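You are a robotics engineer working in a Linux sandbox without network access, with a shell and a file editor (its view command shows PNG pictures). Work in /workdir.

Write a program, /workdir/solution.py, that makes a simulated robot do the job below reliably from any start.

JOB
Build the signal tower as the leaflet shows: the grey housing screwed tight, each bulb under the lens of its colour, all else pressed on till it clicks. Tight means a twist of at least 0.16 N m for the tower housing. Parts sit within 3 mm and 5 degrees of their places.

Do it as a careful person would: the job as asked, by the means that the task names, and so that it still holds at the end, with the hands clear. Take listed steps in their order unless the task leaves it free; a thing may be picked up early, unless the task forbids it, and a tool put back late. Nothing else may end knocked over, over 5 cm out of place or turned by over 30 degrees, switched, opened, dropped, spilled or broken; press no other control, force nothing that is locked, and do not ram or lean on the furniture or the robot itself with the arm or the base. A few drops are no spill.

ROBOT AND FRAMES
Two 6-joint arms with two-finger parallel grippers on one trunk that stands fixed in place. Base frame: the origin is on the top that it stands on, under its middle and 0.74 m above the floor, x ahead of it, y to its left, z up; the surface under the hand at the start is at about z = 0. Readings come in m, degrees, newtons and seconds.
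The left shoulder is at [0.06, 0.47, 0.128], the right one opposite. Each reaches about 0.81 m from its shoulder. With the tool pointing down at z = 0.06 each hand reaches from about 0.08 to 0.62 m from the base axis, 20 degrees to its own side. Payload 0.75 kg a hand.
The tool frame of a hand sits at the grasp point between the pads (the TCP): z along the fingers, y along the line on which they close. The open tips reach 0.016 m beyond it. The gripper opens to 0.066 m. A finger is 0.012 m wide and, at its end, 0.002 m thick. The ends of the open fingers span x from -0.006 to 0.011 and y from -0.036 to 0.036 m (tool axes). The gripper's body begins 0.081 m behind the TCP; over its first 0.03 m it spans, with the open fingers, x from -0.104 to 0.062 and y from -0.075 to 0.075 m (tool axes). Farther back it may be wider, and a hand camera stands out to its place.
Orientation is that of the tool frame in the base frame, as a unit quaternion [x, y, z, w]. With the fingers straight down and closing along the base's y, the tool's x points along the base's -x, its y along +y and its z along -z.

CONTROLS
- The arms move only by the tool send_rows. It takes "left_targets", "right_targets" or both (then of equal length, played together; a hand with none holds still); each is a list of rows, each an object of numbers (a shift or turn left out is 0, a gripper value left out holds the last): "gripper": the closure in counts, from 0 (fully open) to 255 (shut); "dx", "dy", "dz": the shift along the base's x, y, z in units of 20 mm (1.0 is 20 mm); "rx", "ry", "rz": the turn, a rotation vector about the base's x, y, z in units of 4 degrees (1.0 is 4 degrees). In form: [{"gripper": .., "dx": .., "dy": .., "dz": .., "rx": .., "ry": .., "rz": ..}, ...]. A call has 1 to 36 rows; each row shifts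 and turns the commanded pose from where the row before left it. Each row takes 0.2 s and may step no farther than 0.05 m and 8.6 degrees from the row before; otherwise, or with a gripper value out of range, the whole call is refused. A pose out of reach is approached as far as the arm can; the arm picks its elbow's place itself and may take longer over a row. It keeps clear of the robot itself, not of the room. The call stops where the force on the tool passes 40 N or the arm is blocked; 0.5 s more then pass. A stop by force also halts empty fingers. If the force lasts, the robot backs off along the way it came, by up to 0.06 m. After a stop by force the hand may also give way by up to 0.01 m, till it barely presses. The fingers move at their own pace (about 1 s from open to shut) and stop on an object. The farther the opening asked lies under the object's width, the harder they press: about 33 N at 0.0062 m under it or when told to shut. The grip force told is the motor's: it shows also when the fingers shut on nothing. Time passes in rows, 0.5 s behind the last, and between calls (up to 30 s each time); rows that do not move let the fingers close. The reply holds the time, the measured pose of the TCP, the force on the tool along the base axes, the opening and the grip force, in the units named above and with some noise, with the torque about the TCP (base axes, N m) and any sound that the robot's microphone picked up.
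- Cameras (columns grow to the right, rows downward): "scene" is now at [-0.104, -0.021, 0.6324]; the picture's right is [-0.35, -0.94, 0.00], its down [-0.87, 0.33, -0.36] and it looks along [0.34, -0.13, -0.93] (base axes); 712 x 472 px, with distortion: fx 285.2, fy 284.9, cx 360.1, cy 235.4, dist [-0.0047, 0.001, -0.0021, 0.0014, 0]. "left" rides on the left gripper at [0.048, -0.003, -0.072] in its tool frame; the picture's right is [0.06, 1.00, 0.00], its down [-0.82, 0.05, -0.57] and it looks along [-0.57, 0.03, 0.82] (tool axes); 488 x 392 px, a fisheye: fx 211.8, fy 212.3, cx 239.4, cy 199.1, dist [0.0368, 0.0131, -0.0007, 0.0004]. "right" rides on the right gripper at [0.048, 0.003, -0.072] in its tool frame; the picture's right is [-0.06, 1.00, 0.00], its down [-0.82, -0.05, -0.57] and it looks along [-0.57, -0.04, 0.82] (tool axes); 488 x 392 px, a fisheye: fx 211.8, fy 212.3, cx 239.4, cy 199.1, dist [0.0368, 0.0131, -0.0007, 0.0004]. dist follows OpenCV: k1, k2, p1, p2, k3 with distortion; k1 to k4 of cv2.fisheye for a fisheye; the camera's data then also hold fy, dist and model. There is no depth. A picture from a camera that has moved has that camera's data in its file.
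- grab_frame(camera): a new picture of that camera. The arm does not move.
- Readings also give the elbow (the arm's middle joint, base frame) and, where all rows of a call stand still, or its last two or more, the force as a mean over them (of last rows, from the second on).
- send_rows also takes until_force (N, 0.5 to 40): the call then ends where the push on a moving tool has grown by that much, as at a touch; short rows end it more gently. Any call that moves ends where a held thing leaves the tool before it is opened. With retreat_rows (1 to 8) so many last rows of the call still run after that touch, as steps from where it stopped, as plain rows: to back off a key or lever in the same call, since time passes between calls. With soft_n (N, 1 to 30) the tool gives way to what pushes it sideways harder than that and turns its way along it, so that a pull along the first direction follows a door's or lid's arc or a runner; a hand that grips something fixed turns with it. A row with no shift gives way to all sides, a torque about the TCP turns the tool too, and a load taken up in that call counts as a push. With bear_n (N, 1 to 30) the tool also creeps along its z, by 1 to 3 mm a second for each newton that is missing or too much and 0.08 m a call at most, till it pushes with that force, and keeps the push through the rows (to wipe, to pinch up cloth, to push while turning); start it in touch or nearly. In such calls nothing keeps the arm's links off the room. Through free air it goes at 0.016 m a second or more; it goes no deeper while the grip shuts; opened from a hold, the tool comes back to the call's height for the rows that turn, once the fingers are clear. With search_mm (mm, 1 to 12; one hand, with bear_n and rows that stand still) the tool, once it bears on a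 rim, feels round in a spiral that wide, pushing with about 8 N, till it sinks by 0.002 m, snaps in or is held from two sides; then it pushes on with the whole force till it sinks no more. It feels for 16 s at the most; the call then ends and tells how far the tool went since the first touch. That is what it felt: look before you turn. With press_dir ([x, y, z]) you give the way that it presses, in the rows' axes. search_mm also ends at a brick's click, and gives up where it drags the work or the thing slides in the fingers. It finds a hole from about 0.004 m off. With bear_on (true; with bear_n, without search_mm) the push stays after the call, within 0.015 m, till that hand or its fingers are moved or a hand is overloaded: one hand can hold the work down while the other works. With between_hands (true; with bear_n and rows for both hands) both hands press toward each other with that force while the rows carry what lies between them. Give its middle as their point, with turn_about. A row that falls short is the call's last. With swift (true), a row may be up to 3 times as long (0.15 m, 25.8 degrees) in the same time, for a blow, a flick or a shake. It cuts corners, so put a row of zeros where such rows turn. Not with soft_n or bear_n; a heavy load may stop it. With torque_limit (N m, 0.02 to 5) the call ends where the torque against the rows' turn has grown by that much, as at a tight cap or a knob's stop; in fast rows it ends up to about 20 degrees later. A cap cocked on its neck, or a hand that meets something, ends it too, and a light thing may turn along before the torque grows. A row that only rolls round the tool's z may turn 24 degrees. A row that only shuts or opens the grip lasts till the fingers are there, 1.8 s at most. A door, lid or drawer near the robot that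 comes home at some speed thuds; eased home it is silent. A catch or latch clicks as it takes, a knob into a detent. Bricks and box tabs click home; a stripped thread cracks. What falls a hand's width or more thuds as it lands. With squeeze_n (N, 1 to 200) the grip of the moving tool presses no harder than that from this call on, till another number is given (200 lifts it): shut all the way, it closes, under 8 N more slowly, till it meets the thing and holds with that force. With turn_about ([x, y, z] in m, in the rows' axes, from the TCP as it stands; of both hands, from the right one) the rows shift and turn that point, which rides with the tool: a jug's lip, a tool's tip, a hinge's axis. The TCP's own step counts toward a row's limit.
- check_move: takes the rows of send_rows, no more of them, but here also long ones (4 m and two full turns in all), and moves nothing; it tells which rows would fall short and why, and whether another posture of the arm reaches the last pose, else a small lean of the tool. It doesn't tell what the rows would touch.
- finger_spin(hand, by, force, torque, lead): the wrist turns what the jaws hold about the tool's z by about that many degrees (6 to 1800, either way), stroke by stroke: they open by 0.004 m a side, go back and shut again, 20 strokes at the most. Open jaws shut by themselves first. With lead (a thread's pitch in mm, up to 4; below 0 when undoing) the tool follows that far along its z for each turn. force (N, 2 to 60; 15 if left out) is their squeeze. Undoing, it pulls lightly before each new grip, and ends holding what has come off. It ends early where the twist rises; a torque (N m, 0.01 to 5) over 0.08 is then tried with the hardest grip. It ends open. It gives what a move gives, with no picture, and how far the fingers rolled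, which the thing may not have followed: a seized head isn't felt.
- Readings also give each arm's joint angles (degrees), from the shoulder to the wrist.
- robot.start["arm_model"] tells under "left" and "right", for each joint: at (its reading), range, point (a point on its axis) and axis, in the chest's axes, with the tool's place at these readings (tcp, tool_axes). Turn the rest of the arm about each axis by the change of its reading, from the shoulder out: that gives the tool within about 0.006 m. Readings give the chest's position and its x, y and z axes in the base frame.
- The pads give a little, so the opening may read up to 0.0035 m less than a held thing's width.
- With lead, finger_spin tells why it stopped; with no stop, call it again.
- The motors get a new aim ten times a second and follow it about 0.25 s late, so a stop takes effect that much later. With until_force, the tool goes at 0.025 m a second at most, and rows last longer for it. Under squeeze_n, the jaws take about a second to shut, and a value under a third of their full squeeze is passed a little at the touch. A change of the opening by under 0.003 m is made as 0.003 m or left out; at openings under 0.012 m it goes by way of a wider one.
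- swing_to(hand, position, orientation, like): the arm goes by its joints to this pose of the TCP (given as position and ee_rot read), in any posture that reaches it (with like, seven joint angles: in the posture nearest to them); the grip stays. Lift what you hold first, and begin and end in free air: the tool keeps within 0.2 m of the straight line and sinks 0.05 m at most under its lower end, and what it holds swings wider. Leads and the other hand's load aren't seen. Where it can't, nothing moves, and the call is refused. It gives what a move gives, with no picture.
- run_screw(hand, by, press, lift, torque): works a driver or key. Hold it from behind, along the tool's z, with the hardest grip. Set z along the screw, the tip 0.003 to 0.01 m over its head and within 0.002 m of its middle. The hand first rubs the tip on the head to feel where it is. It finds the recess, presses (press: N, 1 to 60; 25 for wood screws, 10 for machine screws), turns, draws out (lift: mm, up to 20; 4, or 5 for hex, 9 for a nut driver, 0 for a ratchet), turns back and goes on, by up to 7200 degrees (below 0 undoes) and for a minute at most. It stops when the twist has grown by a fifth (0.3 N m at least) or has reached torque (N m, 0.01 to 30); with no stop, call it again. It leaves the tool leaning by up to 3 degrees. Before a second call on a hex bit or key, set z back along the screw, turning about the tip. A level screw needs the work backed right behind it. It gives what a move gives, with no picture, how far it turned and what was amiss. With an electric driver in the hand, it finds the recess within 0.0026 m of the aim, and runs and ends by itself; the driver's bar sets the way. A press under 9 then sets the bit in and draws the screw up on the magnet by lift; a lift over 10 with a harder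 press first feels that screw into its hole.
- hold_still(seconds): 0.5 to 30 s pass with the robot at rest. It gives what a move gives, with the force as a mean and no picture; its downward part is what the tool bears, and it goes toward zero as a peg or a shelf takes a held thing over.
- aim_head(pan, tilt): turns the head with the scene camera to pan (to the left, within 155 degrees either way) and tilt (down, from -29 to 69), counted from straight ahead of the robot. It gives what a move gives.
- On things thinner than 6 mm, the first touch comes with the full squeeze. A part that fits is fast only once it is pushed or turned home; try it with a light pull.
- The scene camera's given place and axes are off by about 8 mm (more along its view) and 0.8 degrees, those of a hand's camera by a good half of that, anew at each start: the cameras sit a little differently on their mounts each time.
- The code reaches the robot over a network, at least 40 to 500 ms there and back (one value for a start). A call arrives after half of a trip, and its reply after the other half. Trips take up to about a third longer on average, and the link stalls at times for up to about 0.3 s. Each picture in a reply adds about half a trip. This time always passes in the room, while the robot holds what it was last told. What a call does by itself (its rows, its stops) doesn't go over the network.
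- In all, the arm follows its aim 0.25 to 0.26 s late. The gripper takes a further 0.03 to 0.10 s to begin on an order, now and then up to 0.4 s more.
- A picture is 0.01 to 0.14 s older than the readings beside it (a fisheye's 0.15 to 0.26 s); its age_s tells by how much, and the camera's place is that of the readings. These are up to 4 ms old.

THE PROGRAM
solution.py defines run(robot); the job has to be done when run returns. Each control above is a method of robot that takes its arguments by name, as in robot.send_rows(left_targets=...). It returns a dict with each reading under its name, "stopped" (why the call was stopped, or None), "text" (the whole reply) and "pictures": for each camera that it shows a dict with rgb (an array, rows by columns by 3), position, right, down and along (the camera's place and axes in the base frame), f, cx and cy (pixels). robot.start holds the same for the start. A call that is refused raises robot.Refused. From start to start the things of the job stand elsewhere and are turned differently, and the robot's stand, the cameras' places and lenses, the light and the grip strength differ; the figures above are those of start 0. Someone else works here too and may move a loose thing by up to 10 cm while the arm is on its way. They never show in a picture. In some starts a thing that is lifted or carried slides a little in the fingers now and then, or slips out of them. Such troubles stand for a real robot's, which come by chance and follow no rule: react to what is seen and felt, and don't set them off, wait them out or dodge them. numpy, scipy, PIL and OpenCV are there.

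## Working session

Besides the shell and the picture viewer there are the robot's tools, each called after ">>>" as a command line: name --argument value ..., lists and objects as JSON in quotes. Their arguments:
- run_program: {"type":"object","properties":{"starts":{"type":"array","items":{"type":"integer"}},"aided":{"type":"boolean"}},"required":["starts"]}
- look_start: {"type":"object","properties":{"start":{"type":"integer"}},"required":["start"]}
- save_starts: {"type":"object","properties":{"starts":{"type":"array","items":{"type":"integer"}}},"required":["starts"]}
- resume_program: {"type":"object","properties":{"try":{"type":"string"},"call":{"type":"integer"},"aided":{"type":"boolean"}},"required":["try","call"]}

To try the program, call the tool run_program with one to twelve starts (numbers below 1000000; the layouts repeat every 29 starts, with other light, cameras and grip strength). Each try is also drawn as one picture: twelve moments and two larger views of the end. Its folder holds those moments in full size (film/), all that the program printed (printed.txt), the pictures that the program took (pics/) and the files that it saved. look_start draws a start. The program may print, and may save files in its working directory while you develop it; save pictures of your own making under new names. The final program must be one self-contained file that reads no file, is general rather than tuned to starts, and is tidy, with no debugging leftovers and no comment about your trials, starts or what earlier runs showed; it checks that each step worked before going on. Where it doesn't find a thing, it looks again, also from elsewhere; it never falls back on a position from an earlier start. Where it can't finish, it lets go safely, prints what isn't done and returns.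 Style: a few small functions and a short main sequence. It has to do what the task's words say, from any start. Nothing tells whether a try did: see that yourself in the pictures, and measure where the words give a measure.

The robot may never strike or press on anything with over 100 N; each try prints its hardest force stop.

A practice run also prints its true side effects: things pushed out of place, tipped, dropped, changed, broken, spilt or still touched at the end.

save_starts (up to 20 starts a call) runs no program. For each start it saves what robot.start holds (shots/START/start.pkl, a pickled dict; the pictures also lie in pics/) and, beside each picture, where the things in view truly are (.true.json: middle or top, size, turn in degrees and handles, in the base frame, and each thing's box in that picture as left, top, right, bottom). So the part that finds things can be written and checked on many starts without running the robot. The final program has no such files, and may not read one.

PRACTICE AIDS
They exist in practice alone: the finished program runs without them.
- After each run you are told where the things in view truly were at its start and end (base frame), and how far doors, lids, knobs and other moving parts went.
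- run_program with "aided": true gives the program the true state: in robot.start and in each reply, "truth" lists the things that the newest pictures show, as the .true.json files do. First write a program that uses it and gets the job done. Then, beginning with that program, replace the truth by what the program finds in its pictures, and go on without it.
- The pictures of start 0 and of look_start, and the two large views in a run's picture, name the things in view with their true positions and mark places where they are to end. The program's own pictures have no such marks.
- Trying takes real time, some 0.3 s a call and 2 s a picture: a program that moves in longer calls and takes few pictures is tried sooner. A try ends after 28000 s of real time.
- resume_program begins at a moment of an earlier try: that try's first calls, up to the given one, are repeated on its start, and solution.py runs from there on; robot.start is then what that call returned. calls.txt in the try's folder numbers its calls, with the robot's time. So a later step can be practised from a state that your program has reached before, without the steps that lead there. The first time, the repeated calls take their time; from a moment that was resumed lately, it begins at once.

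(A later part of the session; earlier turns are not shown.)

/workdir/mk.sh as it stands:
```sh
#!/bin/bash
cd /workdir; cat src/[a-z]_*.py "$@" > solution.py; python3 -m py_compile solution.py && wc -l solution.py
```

```bash
cd /workdir; cat src/b_vision.py
```

```text
# ---------------------------------------------------------------- pictures

# Outline of one finger as its camera sees it (tool axes, y from the pad): outer edge, tip, inner.
FINGER_EDGE = np.array([[17.2, 21.9, -31], [8, 0.6, 16.2], [-1.5, -0.1, 14.5],
                        [-26.7, 6.9, -54]]) * MM
FINGER_ROOT = np.array([[-30, 12, -75], [30, 45, -72], [34, 27, -42], [24, 26, -31]]) * MM

Edges = namedtuple("Edges", "points pixels normals contrast colours", defaults=(None, None))


def camera_pose(picture):
    axes = np.array([picture["right"], picture["down"], picture["along"]]).T
    return Pose(picture["position"], Rotation.from_matrix(axes).as_matrix())


def finger_points(points, side, opening):
    return points * [1, side, 1] + [0, side * opening / 2, 0]


def tint(rgb):
    """A colour in terms that count its hue for more than its brightness."""
    grey = np.mean(rgb, axis=-1, keepdims=True)
    return np.concatenate([(rgb - grey) / (grey + 0.3), 0.3 * grey], axis=-1)


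class View:
    """A picture, with colours relative to the table top, and the pose of its camera."""

    def __init__(self, camera, picture, pose):
        self.camera, self.pose = camera, pose
        self.focal = np.array([picture["f"], picture["fy"]])
        self.centre = np.array([picture["cx"], picture["cy"]])
        self.dist = np.array(picture["dist"], float)
        self.fisheye = picture["model"] == "fisheye"
        rgb = picture["rgb"].astype(np.float32)
        self.hidden = np.ones(rgb.shape[:2], np.uint8)
        self.hidden[4:-4, 4:-4] = 0
        if self.fisheye:
            rows, columns = np.indices(self.hidden.shape)
            self.hidden[np.hypot(columns - self.centre[0], rows - self.centre[1]) > 235] = 1
        self.margin = self.hidden.copy()
        image = rgb / self.table_colour(rgb)
        overexposed = np.clip((rgb - 236) / 12, 0, 1)
        image += overexposed * (image.max(-1, keepdims=True) - image)
        self.image = cv2.GaussianBlur(image, (0, 0), 0.6)
        self.news = np.zeros(self.hidden.shape, np.float32)

    def table_colour(self, rgb):
        pixels = grid(np.arange(8, rgb.shape[1], 8.0), np.arange(8, rgb.shape[0], 8.0))
        spots = self.on_plane(pixels, 0)
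        colours = self.sample(pixels[None], rgb)[0]
        good = (spots[:, 0] > -0.05) & (spots[:, 0] < 0.45) & (abs(spots[:, 1]) < 0.55)
        good &= self.shows(pixels) & (colours[:, 1] > 90)
        good &= np.ptp(colours, axis=1) < 0.3 * colours[:, 1]
        return np.median(colours[good] if good.sum() > 20 else colours, axis=0) + 1

    def project(self, points):
        x, y, z = np.moveaxis((points - self.pose.p) @ self.pose.R, -1, 0)
        k = self.dist
        if self.fisheye:
            r = np.hypot(x, y) + 1e-12
            angle = np.arctan2(r, z)
            gain = angle * np.polyval([k[3], k[2], k[1], k[0], 1], angle ** 2) / r
            return np.stack([x * gain, y * gain], -1) * self.focal + self.centre
        x, y = x / np.maximum(z, 0.01), y / np.maximum(z, 0.01)
        rr = x * x + y * y
        gain = np.polyval([k[4], k[1], k[0], 1], rr)
        u = x * gain + 2 * k[2] * x * y + k[3] * (rr + 2 * x * x)
        v = y * gain + 2 * k[3] * x * y + k[2] * (rr + 2 * y * y)
        return np.stack([u, v], -1) * self.focal + self.centre

    def rays(self, pixels):
        flat = ((np.reshape(pixels, (-1, 1, 2)) - self.centre) / self.focal).astype(float)
        undistort = cv2.fisheye.undistortPoints if self.fisheye else cv2.undistortPoints
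        flat = undistort(flat, np.eye(3), self.dist).reshape(-1, 2)
        return unit(np.c_[flat, np.ones(len(flat))]) @ self.pose.R.T

    def on_plane(self, pixels, height):
        rays = self.rays(pixels)
        return self.pose.p + rays * (self.pose.p[2] - height) / np.maximum(-rays[:, 2:], 1e-3)

    def sample(self, pixels, image=None):
        pixels = np.clip(pixels, -1000, 3000).astype(np.float32)
        return cv2.remap(self.image if image is None else image, pixels[..., 0], pixels[..., 1],
                         cv2.INTER_LINEAR, borderMode=cv2.BORDER_REPLICATE)

    def shows(self, pixels, held=False):
        return self.sample(pixels[None], self.margin if held else self.hidden)[0] == 0

    def hide_fingers(self, tool, opening):
        corners = np.vstack([FINGER_EDGE, FINGER_ROOT, FINGER_EDGE[:1]])
        ring = np.vstack([np.linspace(a, b, 8) for a, b in zip(corners, corners[1:])])
        for side in (-1, 1):
            pixels = self.project(tool @ finger_points(ring, side, opening))
            polygon = [np.round(pixels).astype(np.int32)]
            cv2.fillPoly(self.hidden, polygon, 1)
            cv2.polylines(self.hidden, polygon, True, 1, 7)
        self.hidden[int(self.project(tool @ [-0.03, 0, -0.06])[1]):] = 1

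    def blot(self, layer, centres, radii, value):
        """Paints over balls in the image or in one of the masks."""
        sizes = 1.2 * radii * self.focal[0] / np.linalg.norm(centres - self.pose.p, axis=1)
        for pixel, size in zip(self.project(centres).clip(-9999, 9999), sizes):
            cv2.circle(layer, pixel.astype(int).tolist(), int(size), value, -1)

    def compare_with(self, earlier):
        """Marks what has changed (1) and what has not (below 0) since a picture from the same place."""
        change = np.linalg.norm(cv2.GaussianBlur(self.image - earlier.image, (0, 0), 1), axis=-1)
        news = np.where(change > 0.15, 1, -0.8) * (self.hidden + earlier.hidden == 0)
        self.news = cv2.GaussianBlur(np.float32(news), (0, 0), 2)

    @cached_property
    def nearest_colour(self):
        known = tint(np.float32(list(COLOURS.values())))
        return (tint(self.image) @ known.T - (known ** 2).sum(1) / 2).argmax(-1)

    def mask_of(self, *colours):
        """The pixels that are nearest to one of these colours."""
        mask = np.isin(self.nearest_colour, [list(COLOURS).index(c) for c in colours])
        return (mask & (self.hidden == 0)).astype(np.uint8)


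def contour(solid, eye, spacing):
    """Points and tangents on the lines that may bound a solid as seen from eye."""
    middle = np.array([solid.x, solid.y, solid.low], float)
    angles = np.linspace(0, 2 * np.pi, max(12, int(6.3 * solid.radius / spacing)), endpoint=False)
    sight = eye - middle
    if solid.low == solid.high:
        first = unit(np.cross(sight, [0.3, 0.5, 0.1]))
        out = np.c_[np.cos(angles), np.sin(angles)] @ [first, np.cross(unit(sight), first)]
        slant = solid.radius / np.linalg.norm(sight)
        points = middle + solid.radius * (out * np.sqrt(1 - slant ** 2) + unit(sight) * slant)
        return points, np.cross(unit(sight), out)
    out = np.c_[np.cos(angles), np.sin(angles), 0 * angles]
    length = solid.high - solid.low
    levels = [0, length] if length > 1 else [length]
    points = [middle + solid.radius * out + UP * level for level in levels]
    tangents = [np.cross(UP, out)] * len(levels)
    if length > 1 and np.hypot(*sight[:2]) > 1.05 * solid.radius:
        levels = np.linspace(0, length, int(length / spacing) + 3)[1:-1, None]
        for side in (-1, 1):
            a = bearing(sight) + side * np.arccos(solid.radius / np.hypot(*sight[:2]))
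            points.append(middle + solid.radius * np.array([np.cos(a), np.sin(a), 0]) + UP * levels)
            tangents.append(UP + 0 * levels)
    return np.vstack(points), np.vstack(tangents)


def depth_of_hit(solid, eye, rays):
    """How far each ray goes from eye till it meets the solid."""
    start = eye - [solid.x, solid.y, solid.low]
    ball = solid.low == solid.high
    axes = slice(0, 3 if ball else 2)
    a = (rays[:, axes] ** 2).sum(1) + 1e-12
    b = rays[:, axes] @ start[axes]
    square = b * b - a * (start[axes] @ start[axes] - solid.radius ** 2)
    enter, leave = (-b - np.sqrt(abs(square))) / a, (-b + np.sqrt(abs(square))) / a
    if not ball:
        ends = (np.array([[0], [solid.high - solid.low]]) - start[2]) / (rays[:, 2] + 1e-12)
        enter, leave = np.maximum(enter, ends.min(0)), np.minimum(leave, ends.max(0))
    return np.where((square > 0) & (enter < leave) & (enter > 0), enter, np.inf)


def in_line(eye, name, pose, other, where):
    """Whether the other part may hide this one, or show behind it."""
    def cone(thing, at):
        sight = middle_of(thing, at) - eye
        size = np.hypot(radius_of(thing), height_of(thing) / 2)
        return unit(sight), np.arcsin(min(1, size / np.linalg.norm(sight)))
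    (a, width), (b, other_width) = cone(name, pose), cone(other, where)
    return a @ b > np.cos(width + other_width)


def outline(view, name, pose, others=(), spacing=4, held=False):
    """The plain edges that a part should show among others (name, pose), and their share in view.

    A held part shows before the fingers, in any light: its edges have no expected contrast."""
    eye = view.pose.p
    pixel = np.linalg.norm(middle_of(name, pose) - eye) / view.focal[0]
    pieces = [contour(s, pose.inv @ eye / MM, spacing * pixel / MM) for s in SHAPES[name]]
    owner = np.repeat(np.arange(len(pieces)), [len(p) for p, _ in pieces])
    points = pose @ (np.vstack([p for p, _ in pieces]) * MM)
    across = unit(np.cross(np.vstack([t for _, t in pieces]) @ pose.R.T, points - eye))
    asides = np.array([0.3 * MM, -0.3 * MM, 1.9 * pixel, -1.9 * pixel])
    rays = unit((points + across * asides[:, None, None]).reshape(-1, 3) - eye)
    depths, colours = [], []
    for thing, where in [(name, pose), *(o for o in others if in_line(eye, name, pose, *o))]:
        for solid in SHAPES[thing]:
            depths.append(depth_of_hit(solid, where.inv @ eye / MM, rays @ where.R) * MM)
            colours.append(colour_of(solid, where))
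    depths = np.array(depths + [np.full(len(rays), 9.0)])
    hit, depth = depths.argmin(0).reshape(4, -1), depths.min(0).reshape(4, -1)
    shades = np.array(colours + [(9, 9, 9) if held else COLOURS["table"]])[hit]
    flip, index = (hit[0] == owner).astype(int), np.arange(len(points))
    contrast = shades[1 - flip, index] - shades[flip, index]
    good = (hit[1 - flip, index] == owner) & (np.linalg.norm(contrast, axis=1) > 0.155)
    good &= depth[flip, index] > np.linalg.norm(points - eye, axis=1) - 4 * MM
    good &= (abs(shades[:2] - shades[2:]) < 0.2).all((0, 2))
    pixels = view.project(points)
    normals = unit(view.project(points + across * (1 - 2 * flip[:, None]) * 1e-4) - pixels)
    shown = good & view.shows(pixels, held)
    edges = Edges(*(a[shown] for a in (points, pixels, normals, contrast, shades[1 - flip, index])))
    return edges._replace(contrast=None) if held else edges, shown.sum() / (good.sum() + 1)


def finger_outline(view, tool, opening):
    points, outward = [], []
    for side in (-1, 1):
        corners = tool @ finger_points(FINGER_EDGE, side, opening)
        for k, shares in enumerate([np.linspace(0.1, 0.95, 14), [0.3, 0.5, 0.7],
                                    np.linspace(0.04, 0.6, 14)]):
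            along = corners[k + 1] - corners[k]
            points.append(corners[k] + np.outer(shares, along))
            outward.append(side * unit(np.cross(points[-1] - view.pose.p, along)))
    points, outward = np.vstack(points), np.vstack(outward)
    pixels = view.project(points)
    normals, black = unit(view.project(points + outward * 1e-4) - pixels), COLOURS["black"] + 0 * points
    return Edges(points, pixels, normals, black - COLOURS["table"], black)


def edge_strength(edges, inner, outer):
    """The change of colour (points by sets by 3) as a share of the expected one; hue counts most.

    A faint edge may show either way round, as the light falls."""
    if edges.contrast is None:
        return np.linalg.norm(inner - outer, axis=-1) / (inner + outer + 0.25).mean(-1) * 2.2
    weights = edges.contrast - 0.75 * edges.contrast.mean(1, keepdims=True)
    weights /= (weights * edges.contrast).sum(1, keepdims=True)
    strength = np.einsum("psc,pc->ps", inner - outer, weights)
    return np.where(np.linalg.norm(edges.contrast, axis=1, keepdims=True) < 0.25, abs(strength), strength)


def has_own_hue(edges, inner):
    """For each set: a lens or bulb shows its own colour of the three, any other part none of them."""
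    signals = np.array([COLOURS[colour] for colour in SIGNALS])
    hues = unit(signals - signals.mean(1, keepdims=True))
    for k, signal in enumerate(signals):
        own = (edges.colours == signal).all(1)
        if own.sum() > 3:
            return (inner[own].mean(0) @ hues.T).argmax(1) == k
    return (inner.mean(0) @ hues.T).max(1) < 0.16


def match(view, edges, pixels, reach=1.5):
    """How well the picture shows the edges at each set of pixels (points by sets by 2), up to 1."""
    aside = edges.normals[:, None] * reach
    inner, outer = view.sample(pixels - aside), view.sample(pixels + aside)
    return np.clip(edge_strength(edges, inner, outer) / 0.5, -0.3, 1).mean(0) * has_own_hue(edges, inner)


def colour_match(view, edges):
    """The share of the edges that have about the right colour on their inner side."""
    seen = view.sample((edges.pixels - 2 * edges.normals)[None])[0]
    return np.mean(np.linalg.norm(tint(seen) - tint(edges.colours), axis=1) < 0.3)


def search(view, name, pose, span, others=(), scales=(1,), least_shown=0.35):
    """The best score and pose of a part within span pixels of where pose shows it."""
    steps = np.arange(-span, span + 0.1, 1.5 if view.fisheye else 1.0)
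    shifts = grid(steps, steps)
    best = (0.0, pose)
    sight = middle_of(name, pose) - view.pose.p
    for scale in scales:
        trial = pose.moved(sight * (scale - 1))
        edges, shown = outline(view, name, trial, others, 5 if view.fisheye else 2.5)
        if shown < least_shown or len(edges.points) < 10:
            continue
        scores = match(view, edges, edges.pixels[:, None] + shifts)
        if scores.max() > best[0]:
            ray = view.rays(view.project(view.pose.p + sight) + shifts[scores.argmax()])[0]
            best = (scores.max(), pose.moved(ray * np.linalg.norm(sight) * scale - sight))
    return best


def painted(eye, rays, name, pose):
    """The colours that a part on the table should show along rays, in a light from above."""
    solids, eye, rays = SHAPES[name], pose.inv @ eye / MM, rays @ pose.R
    depths = np.array([depth_of_hit(solid, eye, rays) for solid in solids])
    hit, depth = depths.argmin(0), depths.min(0)
    radius, deep = np.array([(solid.radius, solid.deep) for solid in solids])[hit].T
    points = eye + rays * (np.minimum(depth, 1e4) + deep / (abs(rays[:, 2]) + 1e-9))[:, None]
    on_wall = apart(points.T, (0, 0)) > radius - 0.01
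    normals = np.where(on_wall[:, None], unit(points * [1, 1, 0]) * np.where(deep, -1, 1)[:, None],
                       UP * -np.sign(rays[:, 2:]))
    light = (0.9 + 0.45 * normals @ pose.R[2]) * np.where(on_wall & (deep > 0), 0.75, 0.99 ** deep)
    colours = np.array([COLOURS[solid.colour] for solid in solids])[hit]
    return np.where(np.isinf(depth)[:, None], COLOURS["table"], colours * light[:, None])


def relief(image):
    """The slopes of a picture, evened out so that faint edges count nearly as much as strong ones."""
    image = cv2.GaussianBlur(np.log(np.float32(image) + 0.1), (0, 0), 0.8)
    slopes = np.concatenate(np.gradient(image, axis=(0, 1)), -1)
    return slopes / (np.linalg.norm(slopes, axis=-1, keepdims=True) + 0.07)


def resemblance(view, name, pose, reach):
    """The best likeness (up to 1) of the picture to a painting of the part within reach, and its pose."""
    def window(half):
        steps = np.arange(-half, half + 1.0)
        return (np.round(pixel) + grid(steps, steps)).reshape(len(steps), len(steps), 2)

    middle = middle_of(name, pose)
    pixel, scale = view.project(middle), view.focal[0] / np.linalg.norm(middle - view.pose.p)
    size, span = int(1.15 * np.hypot(radius_of(name), height_of(name) / 2) * scale) + 3, int(reach * scale) + 2
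    small, large = window(size), window(size + span)
    painting = painted(view.pose.p, view.rays(small), name, pose).reshape(len(small), -1, 3)
    expected, seen = relief(painting), relief(view.sample(large)) * (view.sample(large, view.hidden) == 0)[..., None]
    shared = sum(cv2.matchTemplate(seen[..., k].copy(), expected[..., k].copy(), cv2.TM_CCORR) for k in range(6))
    shape = cv2.dilate(np.float32((painting != 1).any(-1)), np.ones((5, 5)))
    scores = shared / np.sqrt((expected ** 2).sum() * cv2.matchTemplate((seen ** 2).sum(-1), shape, cv2.TM_CCORR) + 1)
    shift = np.array(cv2.minMaxLoc(scores)[3]) - span
    return scores.max(), pose.moved(view.on_plane(pixel + shift, middle[2])[0] - middle)


def measure(view, edges, reach):
    """How far along its normal each edge really lies, in pixels, and how clear it is."""
    def peak(values, index):
        before, at, after = (values[np.arange(len(index)), index + k] for k in (-1, 0, 1))
        bend = np.minimum(before - 2 * at + after, -1e-9)
        return np.clip(0.25 * (before - after) / bend, -0.3, 0.3), at

    def profile(steps):
        return view.sample(edges.pixels[:, None] + edges.normals[:, None] * steps[..., None])

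    steps = np.arange(-reach - 1.5, reach + 1.6, 0.5)
    colours = profile(steps[None])
    drop, steps = edge_strength(edges, colours[:, :-4], colours[:, 4:]), steps[2:-2]
    inner = drop[:, 1:-1]
    merit = np.sqrt(np.clip(inner, 0, 1)) * np.exp(-0.5 * (steps[1:-1] / reach) ** 2)
    merit *= (inner >= drop[:, 2:]) & (inner > drop[:, :-2])
    index = merit.argmax(1) + 1
    rest, strength = peak(drop, index)
    offsets = steps[index] + rest
    clear = np.clip((strength - 0.08) / 0.2, 0, 1) * (merit.max(1) > 0)
    if reach <= 2:
        steps = np.arange(-2, 2.1, 0.5)
        colours = profile(offsets[:, None] + steps)
        change = np.linalg.norm(colours[:, 2:] - colours[:, :-2], axis=2)
        index = change[:, 1:-1].argmax(1) + 1
        offsets = offsets + steps[index + 1] + peak(change, index)[0]
    return offsets, clear


def sensitivity(view, edges):
    """Pixels that each edge moves along its normal for a shift and a turn about the origin."""
    slope = np.stack([((view.project(edges.points + e * 1e-5) - edges.pixels) * edges.normals).sum(1)
                      for e in np.eye(3)], 1) / 1e-5
    return np.c_[slope, np.cross(edges.points, slope)]
```

```bash
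cd /workdir; cat src/d_map.py src/e_survey.py
```

```text
# ---------------------------------------------------------------- where everything is

def twists(pivot, R):
    """Turns a shift and a turn about pivot, given in the axes R, into those about the origin."""
    return np.block([[R, np.cross(pivot, R.T).T], [np.zeros((3, 3)), R]])


def flat_spread(shift, rotation=0.0):
    return [shift, shift, 0, 0, 0, rotation]


def bloom_of(view, name):
    """By how many pixels blur, shade and rounded rims may widen or narrow all edges of a part."""
    return 0.7 if not view.fisheye else 0.5 if name == "cover" else 0.25


class Map:
    """One Kalman filter for the joints' errors, the cameras' mounts and the parts' poses.

    Each has a slot of six numbers. A held part's pose is kept in the frame of its tool."""

    JOINT_SPREAD = np.array([1.2, 1.2, 1.2, 3, 3, 3]) * DEG
    DRIFT_SPREAD = np.array([0.02, 0.025, 0.025, 0.04, 0.04, 0.04]) * DEG

    def __init__(self, start):
        kinds = ("", " foot", " joints", " drift", " flange")
        names = [*SHAPES, "scene", *(hand + kind for hand in SHOULDERS for kind in kinds)]
        self.slots = {name: slice(6 * k, 6 * k + 6) for k, name in enumerate(names)}
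        self.state, self.cover = np.zeros(6 * len(names)), np.zeros((6 * len(names),) * 2)
        self.rest, self.holder, self.angles, self.looked_at = {}, {}, {}, {}
        self.reset("scene", [0.008, 0.008, 0.012] + [DEG] * 3, Pose())
        for hand in SHOULDERS:
            tool = tool_reading(start, hand)
            self.angles[hand] = self.looked_at[hand] = angles_for(hand, tool)
            self.reset(hand, [0.005] * 3 + [0.005] * 3, tool.inv @ camera_pose(start["pictures"][hand]))
            self.reset(hand + " foot", [0.003] * 3 + [0.005, 0.005, 0], Pose(SHOULDERS[hand]))
            self.reset(hand + " flange", [0.0012] * 3 + [0] * 3, Pose())
            self.reset(hand + " joints", self.JOINT_SPREAD)
            self.reset(hand + " drift", self.DRIFT_SPREAD)

    def reset(self, name, spread, pose=None):
        slot = self.slots[name]
        self.state[slot] = self.cover[slot] = self.cover[:, slot] = 0
        self.rest[name] = pose
        self.loosen(name, spread)

    def loosen(self, name, spread, pivot=None):
        """Allows for shifts, and for turns about the thing's origin or about pivot."""
        moves = np.diag(spread)
        if pivot is not None:
            moves = twists(pivot - self.local(name).p, np.eye(3)) @ moves
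        self.cover[self.slots[name], self.slots[name]] += moves @ moves.T

    def put(self, name, pose, spread, holder=None):
        self.reset(name, spread, pose)
        self.holder[name] = holder

    def put_on_base(self, name, height):
        """The part shares the base's place, and what is unsure about it."""
        self.put(name, Pose([*self.pose("base").p[:2], height]), np.zeros(6))
        own, base = (np.arange(2) + self.slots[n].start for n in (name, "base"))
        self.cover[own] = self.cover[base]
        self.cover[:, own] = self.cover[:, base]
        self.loosen(name, [0.001, 0.001, 0.003, DEG, DEG, 0])

    def forget(self, name):
        self.holder.pop(name, None)

    def local(self, name):
        return self.rest[name].moved(*self.state[self.slots[name]].reshape(2, 3))

    def joint_error(self, hand):
        return self.state[self.slots[hand + " joints"]] + self.state[self.slots[hand + " drift"]]

    def foot(self, hand):
        return self.local(hand + " foot") @ Pose(-SHOULDERS[hand])

    def tool(self, hand):
        wrist = chain(hand, self.angles[hand] + self.joint_error(hand))[0]
        return self.foot(hand) @ wrist @ self.local(hand + " flange")

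    def reading_for(self, hand, tool):
        """The joints' readings at which the tool truly has this pose."""
        wrist = self.foot(hand).inv @ tool @ self.local(hand + " flange").inv
        return angles_for(hand, wrist) - self.joint_error(hand)

    def pose(self, name):
        return self.tool(self.holder[name]) @ self.local(name) if self.holder[name] else self.local(name)

    def parts(self, *but):
        return [(name, self.pose(name)) for name in self.holder if name not in but]

    def view(self, camera, picture, opening=OPEN):
        if camera == "scene":
            self.head = camera_pose(picture)
            view = View(camera, picture, self.camera_pose(camera))
            for hand, angles in self.angles.items():
                centres, radii = arm_balls(hand, angles)
                view.blot(view.hidden, centres[0], radii, 1)
            return view
        self.let_drift(camera)
        view = View(camera, picture, self.camera_pose(camera))
        view.hide_fingers(self.tool(camera), opening)
        return view

    def carrier(self, camera):
        return self.head if camera == "scene" else self.tool(camera)

    def camera_pose(self, camera):
        return self.carrier(camera) @ self.local(camera)

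    def let_drift(self, hand):
        """What a picture told about the joints holds the less, the farther they have moved."""
        kept = np.exp(-0.05 - np.linalg.norm(self.angles[hand] - self.looked_at[hand]))
        slot = self.slots[hand + " drift"]
        self.state[slot] *= kept
        self.cover[slot] *= kept
        self.cover[:, slot] *= kept
        self.loosen(hand + " drift", self.DRIFT_SPREAD * np.sqrt(1 - kept ** 2))
        self.looked_at[hand] = self.angles[hand]

    def slopes(self, camera, view, name, edges):
        """Pixels that the edges of a part, or of the fingers, move for each number of the state."""
        moves = sensitivity(view, edges)
        slopes = np.zeros((len(moves), len(self.state)))
        axes = self.carrier(camera).R
        slopes[:, self.slots[camera]] = -moves @ twists(view.pose.p, axes)
        rides = name == "fingers" or self.holder[name]
        if name != "fingers":
            slopes[:, self.slots[name]] = moves @ twists(self.pose(name).p, axes if rides else np.eye(3))
        if camera != "scene" and not rides:
            slopes[:, self.slots[camera + " foot"]] = -moves @ twists(SHOULDERS[camera], np.eye(3))
            slopes[:, self.slots[camera + " flange"]] = -moves @ twists(self.tool(camera).p, axes)
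            by_joint = jacobian(camera, self.angles[camera] + self.joint_error(camera), np.zeros(3))
            for kind in (" joints", " drift"):
                slopes[:, self.slots[camera + kind]] = -moves @ by_joint
        return slopes

    def correct(self, state, cover, slopes, offsets, weights):
        """Joins an earlier state with offsets measured from the present one."""
        weighted = slopes.T * weights
        self.cover = np.linalg.solve(np.eye(len(state)) + cover @ weighted @ slopes, cover)
        self.cover = (self.cover + self.cover.T) / 2
        self.state = state + self.cover @ weighted @ (offsets + slopes @ (self.state - state))

    def lock_on(self, camera, view, name):
        """Looks for a part as far as it may be off, and moves the state to what is found."""
        pose, others = self.pose(name), self.parts(name)
        middle = np.tile(middle_of(name, pose), (2, 1))
        pixels = view.project(middle)
        slopes = self.slopes(camera, view, name, Edges(middle, pixels, np.eye(2)))
        span = min(60, 3 * np.sqrt(np.diag(slopes @ self.cover @ slopes.T).max()) + 2)
        score, pose = search(view, name, pose, span, others, (0.93, 1, 1.07) if span > 15 else (1,))
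        if span > 8 and score > 0.3:
            score, pose = search(view, name, pose, 4, others, (0.96, 1, 1.04))
        if score < 0.5:
            return False
        offsets = view.project(middle_of(name, pose)) - pixels[0]
        self.correct(self.state, self.cover, slopes, offsets, np.full(2, 0.5))
        view.pose = self.camera_pose(camera)
        return True

    def edges_of(self, camera, view, name):
        if name == "fingers":
            return finger_outline(view, self.tool(camera), OPEN)
        if self.holder[name]:
            return outline(view, name, self.pose(name), spacing=3, held=True)[0]
        return outline(view, name, self.pose(name), self.parts(name), 4 if view.fisheye else 2)[0]

    def fit(self, camera, view, names, state, cover):
        """Fits the edges of the named things; gives how well each then matches."""
        trust = 25 if view.fisheye else 8
        for reach in (4, 3, 2, 2):
            slopes, offsets, weights, scores = [], [], [], {}
            for name in names:
                edges = self.edges_of(camera, view, name)
                if len(edges.points) < 5:
                    scores[name] = 0
                    continue
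                offset, clear = measure(view, edges, reach)
                weight = trust * clear / (1 + (3 * offset / reach) ** 2) / max(15, len(offset))
                rows = np.c_[self.slopes(camera, view, name, edges), offset]
                if name != "fingers":
                    share = 1 - (1 + bloom_of(view, name) ** 2 * weight.sum()) ** -0.5
                    rows -= share * weight @ rows / (weight.sum() + 1e-9)
                slopes.append(rows[:, :-1])
                offsets.append(rows[:, -1])
                weights.append(weight)
                scores[name] = match(view, edges, edges.pixels[:, None])[0]
            if slopes:
                self.correct(state, cover, np.vstack(slopes), np.hstack(offsets), np.hstack(weights))
                view.pose = self.camera_pose(camera)
        return scores

    def observe(self, camera, view, fingers=False, just_found=()):
        """Learns from a picture; gives the names of the things that it shows where expected."""
        def rank(name):
            return "lens" not in name, np.linalg.norm(self.pose(name).p - view.pose.p)

        def surplus(name):
            faint = name == "cover" and self.holder[name]
            return scores[name] - (0.3 if faint else 0.5)

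        state, cover = self.state.copy(), self.cover.copy()
        names = [name for name in sorted(self.holder, key=rank)
                 if self.holder[name] in (None, camera) and (camera == "scene" or rank(name)[1] < 0.42)]
        names = [name for name in names
                 if self.holder[name] or name in just_found or self.lock_on(camera, view, name)]
        names += ["fingers"] * fingers
        while names:
            scores = self.fit(camera, view, names, state, cover)
            if min(map(surplus, names)) >= 0:
                return scores
            names.remove(min(names, key=surplus))
        self.state, self.cover = state, cover
        view.pose = self.camera_pose(camera)
        return {}

    def follow_slip(self, view, name):
        """Looks whether a held part has slid or swung between the pads, and goes along with it.

        Of poses that match alike, the one with the least change wins; a slide is mostly downward."""
        tool, held = self.tool(self.holder[name]), self.local(name)
        sight, up = unit((GRIP - tool.inv @ view.pose.p) * [1, 0, 1]), unit(tool.R[2] * [1, 0, 1])
        shifts = grid(np.arange(-40, 41) / 2, np.arange(-14, 15) * 1.5) @ [np.cross(sight, [0, 1, 0]), sight] * MM
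        shifts = shifts[(abs(shifts @ up + 0.005) < 0.015) & (abs(np.cross(shifts, up)[:, 1]) < 0.008)]
        unlikely = 0.9 * np.sqrt(abs(shifts @ up)) + 25 * abs(np.cross(shifts, up)[:, 1])
        best = -np.inf, 0, held
        for swing in np.arange(-24, 24.1, 3) * DEG:
            trial = Pose(GRIP, turn([0, swing, 0])) @ held.moved(-GRIP)
            edges = outline(view, name, tool @ trial, held=True)[0]
            if len(edges.points) > 10:
                pixels = view.project(edges.points[:, None] + shifts @ tool.R.T)
                scores = np.max([match(view, edges, pixels + wider * edges.normals[:, None], 1.2)
                                 for wider in np.array([-1.5, 0, 1.5]) * bloom_of(view, name)], 0)
                scores -= unlikely + 0.25 * np.sqrt(abs(swing)) + 0.16 * abs(swing)
                k = scores.argmax()
                slip = np.hypot(np.linalg.norm(shifts[k]), 0.02 * swing)
                best = max(best, (scores[k], slip, trial.moved(shifts[k])), key=lambda found: found[0])
        _, slip, pose = best
        self.rest[name], self.state[self.slots[name]] = pose, 0
        self.loosen(name, np.array([1, 0, 1, 0, 25, 0]) * (0.3 * MM + 0.6 * min(slip, 0.004)), GRIP)

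    def find_mount(self, hand, picture):
        """Finds where the camera really sits, from the open fingers in its picture."""
        state, cover = self.state.copy(), self.cover.copy()
        view, tool = View(hand, picture, self.camera_pose(hand)), self.tool(hand)
        edges = finger_outline(view, tool, OPEN)
        shifts = grid(*[np.arange(-16, 16.1, 1.6) * MM] * 3)
        scores = match(view, edges, view.project(edges.points[:, None] - shifts @ tool.R.T), 2.5)
        self.state[self.slots[hand]][:3] += shifts[scores.argmax()]
        view.pose = self.camera_pose(hand)
        return self.fit(hand, view, ["fingers"], state, cover)["fingers"]


# ---------------------------------------------------------------- finding things

Leaflet = namedtuple("Leaflet", "middle along back half_width")
KEY_COLOURS = {"base": ("black", "grey"), "housing": ("black", "grey"), "buzzer": ("black", "grey"),
               "cover": ("white", "ivory"), "yellow bulb": ("yellow", "brass", "wood")}
# The least and the greatest width of such a patch, and twice its distance from the part's middle.
PATCH_SIZES = {"base": (0.004, 0.016, 0.05), "bulb": (0.004, 0.026, 0.008), "lens": (0.005, 0.075, 0.04)}
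# The tilt of a part that has toppled onto the edge of its collar.
ON_COLLAR = 131 * DEG


def largest_patch(mask, closing):
    mask = cv2.morphologyEx(mask, cv2.MORPH_CLOSE, np.ones((closing, closing), np.uint8))
    count, labels, stats, _ = cv2.connectedComponentsWithStats(mask)
    return labels == 1 + stats[1:, cv2.CC_STAT_AREA].argmax() if count > 1 else mask > 0


def find_leaflet(view):
    """The line on which the leaflet's lower edge stands, or None."""
    rows, columns = np.indices(view.hidden.shape)
    coarse = view.on_plane(np.c_[columns[::4, ::4].ravel(), rows[::4, ::4].ravel()], 0)
    ahead = ((coarse[:, 0] > 0.25) & (abs(coarse[:, 1]) < 0.8)).reshape(rows[::4, ::4].shape)
    patch = largest_patch(view.mask_of("white", "ivory") * ahead[rows // 4, columns // 4], 3)
    if patch.sum() < 1500:
        return None
    used = np.flatnonzero(patch.any(0))
    foot = view.on_plane(np.c_[used, (rows * patch).max(0)[used]], 0)[:, :2]
    best = np.zeros(1, bool), None
    for angle in np.arange(-40, 40.1) * DEG:
        back = np.array([np.cos(angle), np.sin(angle)])
        near = abs((foot @ back)[:, None] - foot @ back) < 0.005
        best = max(best, (near[near.sum(1).argmax()], back), key=lambda b: b[0].sum())
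    foot, back = foot[best[0]], best[1]
    along = np.array([-back[1], back[0]])
    ends = (foot @ along).min(), (foot @ along).max()
    middle = back * np.median(foot @ back) + along * np.mean(ends)
    return Leaflet(middle, along, back, 0.21 + max(0, 0.42 - np.ptp(ends)) / 2)


def leaflet_posts(leaflet):
    sideways = np.linspace(-1, 1, 13) * (leaflet.half_width - 0.02)
    return [[*(leaflet.middle + leaflet.along * s + leaflet.back * (0.035 + 0.5 * z)), 0.04, 0, z + 0.055]
            for s in sideways for z in np.arange(5) * 0.055]


def find_block(view):
    """Posts that fill the wooden block, and whether it shows in full."""
    mask = cv2.morphologyEx(view.mask_of("wood"), cv2.MORPH_OPEN, np.ones((3, 3), np.uint8))
    if len(rows):
        spots = view.on_plane(np.c_[columns, rows], 0.016)
        mask[rows, columns] = (spots[:, 0] < 0.6) & (abs(spots[:, 1]) < 0.6)
    rows, columns = np.nonzero(largest_patch(mask, 5))
    if len(rows) < 150:
        return [], False
    spots = view.on_plane(np.c_[columns, rows], 0.016)[:, :2]
    spreads, axes = np.linalg.eigh(np.cov(spots.T))
    places = spots.mean(0) + grid([-0.01, 0.01], np.linspace(-0.06, 0.06, 11)) @ axes.T
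    return [[*place, 0.0115, 0, 0.017] for place in places], spreads[1] > 0.039 ** 2


def robot_posts():
    """The mast, which leans back, and the arms' feet."""
    posts = [[0, 0, 0.048, 0, 0.06], [0, 0, 0.032, 0, 0.104]]
    posts += [[-0.3 * (z - 0.07), 0, 0.012 + 0.05 * z, z, z + 0.03] for z in np.arange(0.1, 0.65, 0.03)]
    for x, y, _ in SHOULDERS.values():
        posts += [[x, y, 0.108, 0, 0.02], [x, y, 0.085, 0, 0.17], [x - 0.13, y, 0.07, 0, 0.08]]
    return posts


def rest_poses(name, spot, fallen):
    """How a part may rest over a spot on the table."""
    if name == "base":
        return [standing(spot).moved(0, UP * a) for a in np.arange(0, 120, 20) * DEG]
    tilts = [np.pi / 2] + [ON_COLLAR] * (not is_bulb(name) and name != "cover")
    sides = [lying(name, spot, heading, tilt) for heading in np.arange(0, 360, 24) * DEG for tilt in tilts]
    if is_bulb(name):
        return sides
    return [standing(spot)] + ([turned_over(name, standing(spot))] + sides) * bool(fallen)


def how_it_rests(view, name, guess):
    """The likeness and the pose of a part that may have fallen over, at about the place of the guess."""
    def near(pose):
        headings, tilt = bearing(pose.axis) + np.array([-8, 0, 8]) * DEG, np.arccos(pose.axis[2])
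        return [lying(name, middle_of(name, pose), a, tilt) for a in headings] if is_lying(pose) else [pose]

    def merit(trial):
        likeness, pose = trial
        return likeness + 0.4 * search(view, name, pose, 2)[0] + 0.02 * (pose.axis @ guess.axis > 0.8)

    rough = [resemblance(view, name, pose, 0.025) for pose in rest_poses(name, middle_of(name, guess), True)]
    rough.sort(key=lambda trial: -trial[0])
    return max((resemblance(view, name, close, 0.002) for _, pose in rough[:6] for close in near(pose)), key=merit)


def likely_pixels(view, name, tile):
    """A grid over and around the patches that have the part's colour and about its size."""
    def square(width, more=0):
        return np.ones((max(1, int(width * view.focal[0] / view.pose.p[2])) + more,) * 2, np.uint8)

    least, most, around = PATCH_SIZES.get(kind_of(name), (0.008, 0.075, 0.02))
    mask = view.mask_of(*KEY_COLOURS.get(name, name.split()[:1])) | (view.news > 0.5) * (name == "housing")
    mask = mask - cv2.morphologyEx(mask, cv2.MORPH_OPEN, square(most))
    mask = cv2.dilate(cv2.morphologyEx(mask, cv2.MORPH_OPEN, square(least)), square(around, tile))
    pixels = grid(np.arange(0, mask.shape[1], tile), np.arange(0, mask.shape[0], tile))
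    return pixels[mask[pixels[:, 1], pixels[:, 0]] > 0]


def oddness(view, name, pose, lost_at):
    """What speaks against a find: fallen over, far from where it was lost, sought there in vain, or
    at a place that looks as it did at the start."""
    gaps = [middle_of(name, pose) - middle_of(name, lost) for lost in lost_at]
    in_vain = sum(np.linalg.norm(gap) < 0.012 and pose.axis @ lost.axis > 0.7 for gap, lost in zip(gaps, lost_at))
    far = min((np.hypot(*gap[:2]) for gap in gaps), default=0) > 0.13
    new = view.sample(view.project(middle_of(name, pose))[None, None], view.news)[0, 0]
    return 0.05 * (pose.axis[2] < 0.7 and not is_bulb(name)) + 0.05 * far + 0.08 * min(in_vain, 3) - 0.25 * new


def hunt(view, name, others, leaflet, lost_at=(), around=None):
    """The best score and pose of a part on the table, anywhere in the view or around a place."""
    def is_free(places, margin):
        free = (places[:, 0] > -0.2) & (places[:, 0] < 0.68) & (abs(places[:, 1]) < 0.7)
        free &= apart(places.T, view.pose.p) < (0.3 if view.fisheye else 1)
        if around is not None:
            free &= apart(places.T, around) < 0.14
        if leaflet:
            offset = places[:, :2] - leaflet.middle
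            free &= (offset @ leaflet.back < 0) | (abs(offset @ leaflet.along) > leaflet.half_width + 0.15)
        for other, where in others:
            free &= apart(places.T, middle_of(other, where)) > radius_of(other) + margin
        for x, y, radius, low, _ in robot_posts():
            free &= (apart(places.T, (x, y)) > radius) | (low > 0)
        return free

    tile = 10 if is_bulb(name) else 20
    pixels = likely_pixels(view, name, tile)
    if not len(pixels):
        return 0, None
    spots = view.on_plane(pixels, 0.008 if name == "base" else min(height_of(name) / 2, radius_of(name)))
    trials = [search(view, name, pose, tile / 2 + 1, least_shown=0.5)
              for spot in spots[is_free(spots, 0)] for pose in rest_poses(name, spot, len(lost_at))]
    best = 0, None
    for _, pose in sorted(trials, key=lambda trial: oddness(view, name, trial[1], lost_at) - trial[0])[:12]:
        likeness, pose = 1, on_table(view, name, pose)
        if lost_at and not is_bulb(name):
            likeness, pose = how_it_rests(view, name, pose)
        score, pose = search(view, name, pose, 2, others, least_shown=0.7)
        pose = on_table(view, name, pose)
        if score > 0.3 and is_free(middle_of(name, pose)[None], radius_of(name) / 2)[0]:
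            score *= min(1, colour_match(view, outline(view, name, pose, others)[0]) / 0.7)
            score *= min(1, likeness / (0.3 if kind_of(name) == "lens" else 0.6))
            best = max(best, (score - oddness(view, name, pose, lost_at), pose), key=lambda trial: trial[0])
    return best


def on_table(view, name, pose):
    """Slides a part along the line of sight till it rests on the table."""
    middle = middle_of(name, pose)
    height = middle_height(name, pose.axis) if is_lying(pose) else height_of(name) / 2
    return pose.moved(view.on_plane(view.project(middle), height)[0] - middle)
```

```bash
cd /workdir; ./mk.sh; cp solution.py dev/final_067.py; cp -r src dev/src_067; grep -n "open(\|pickle\|truth" solution.py
```

```text
2066 solution.py
```

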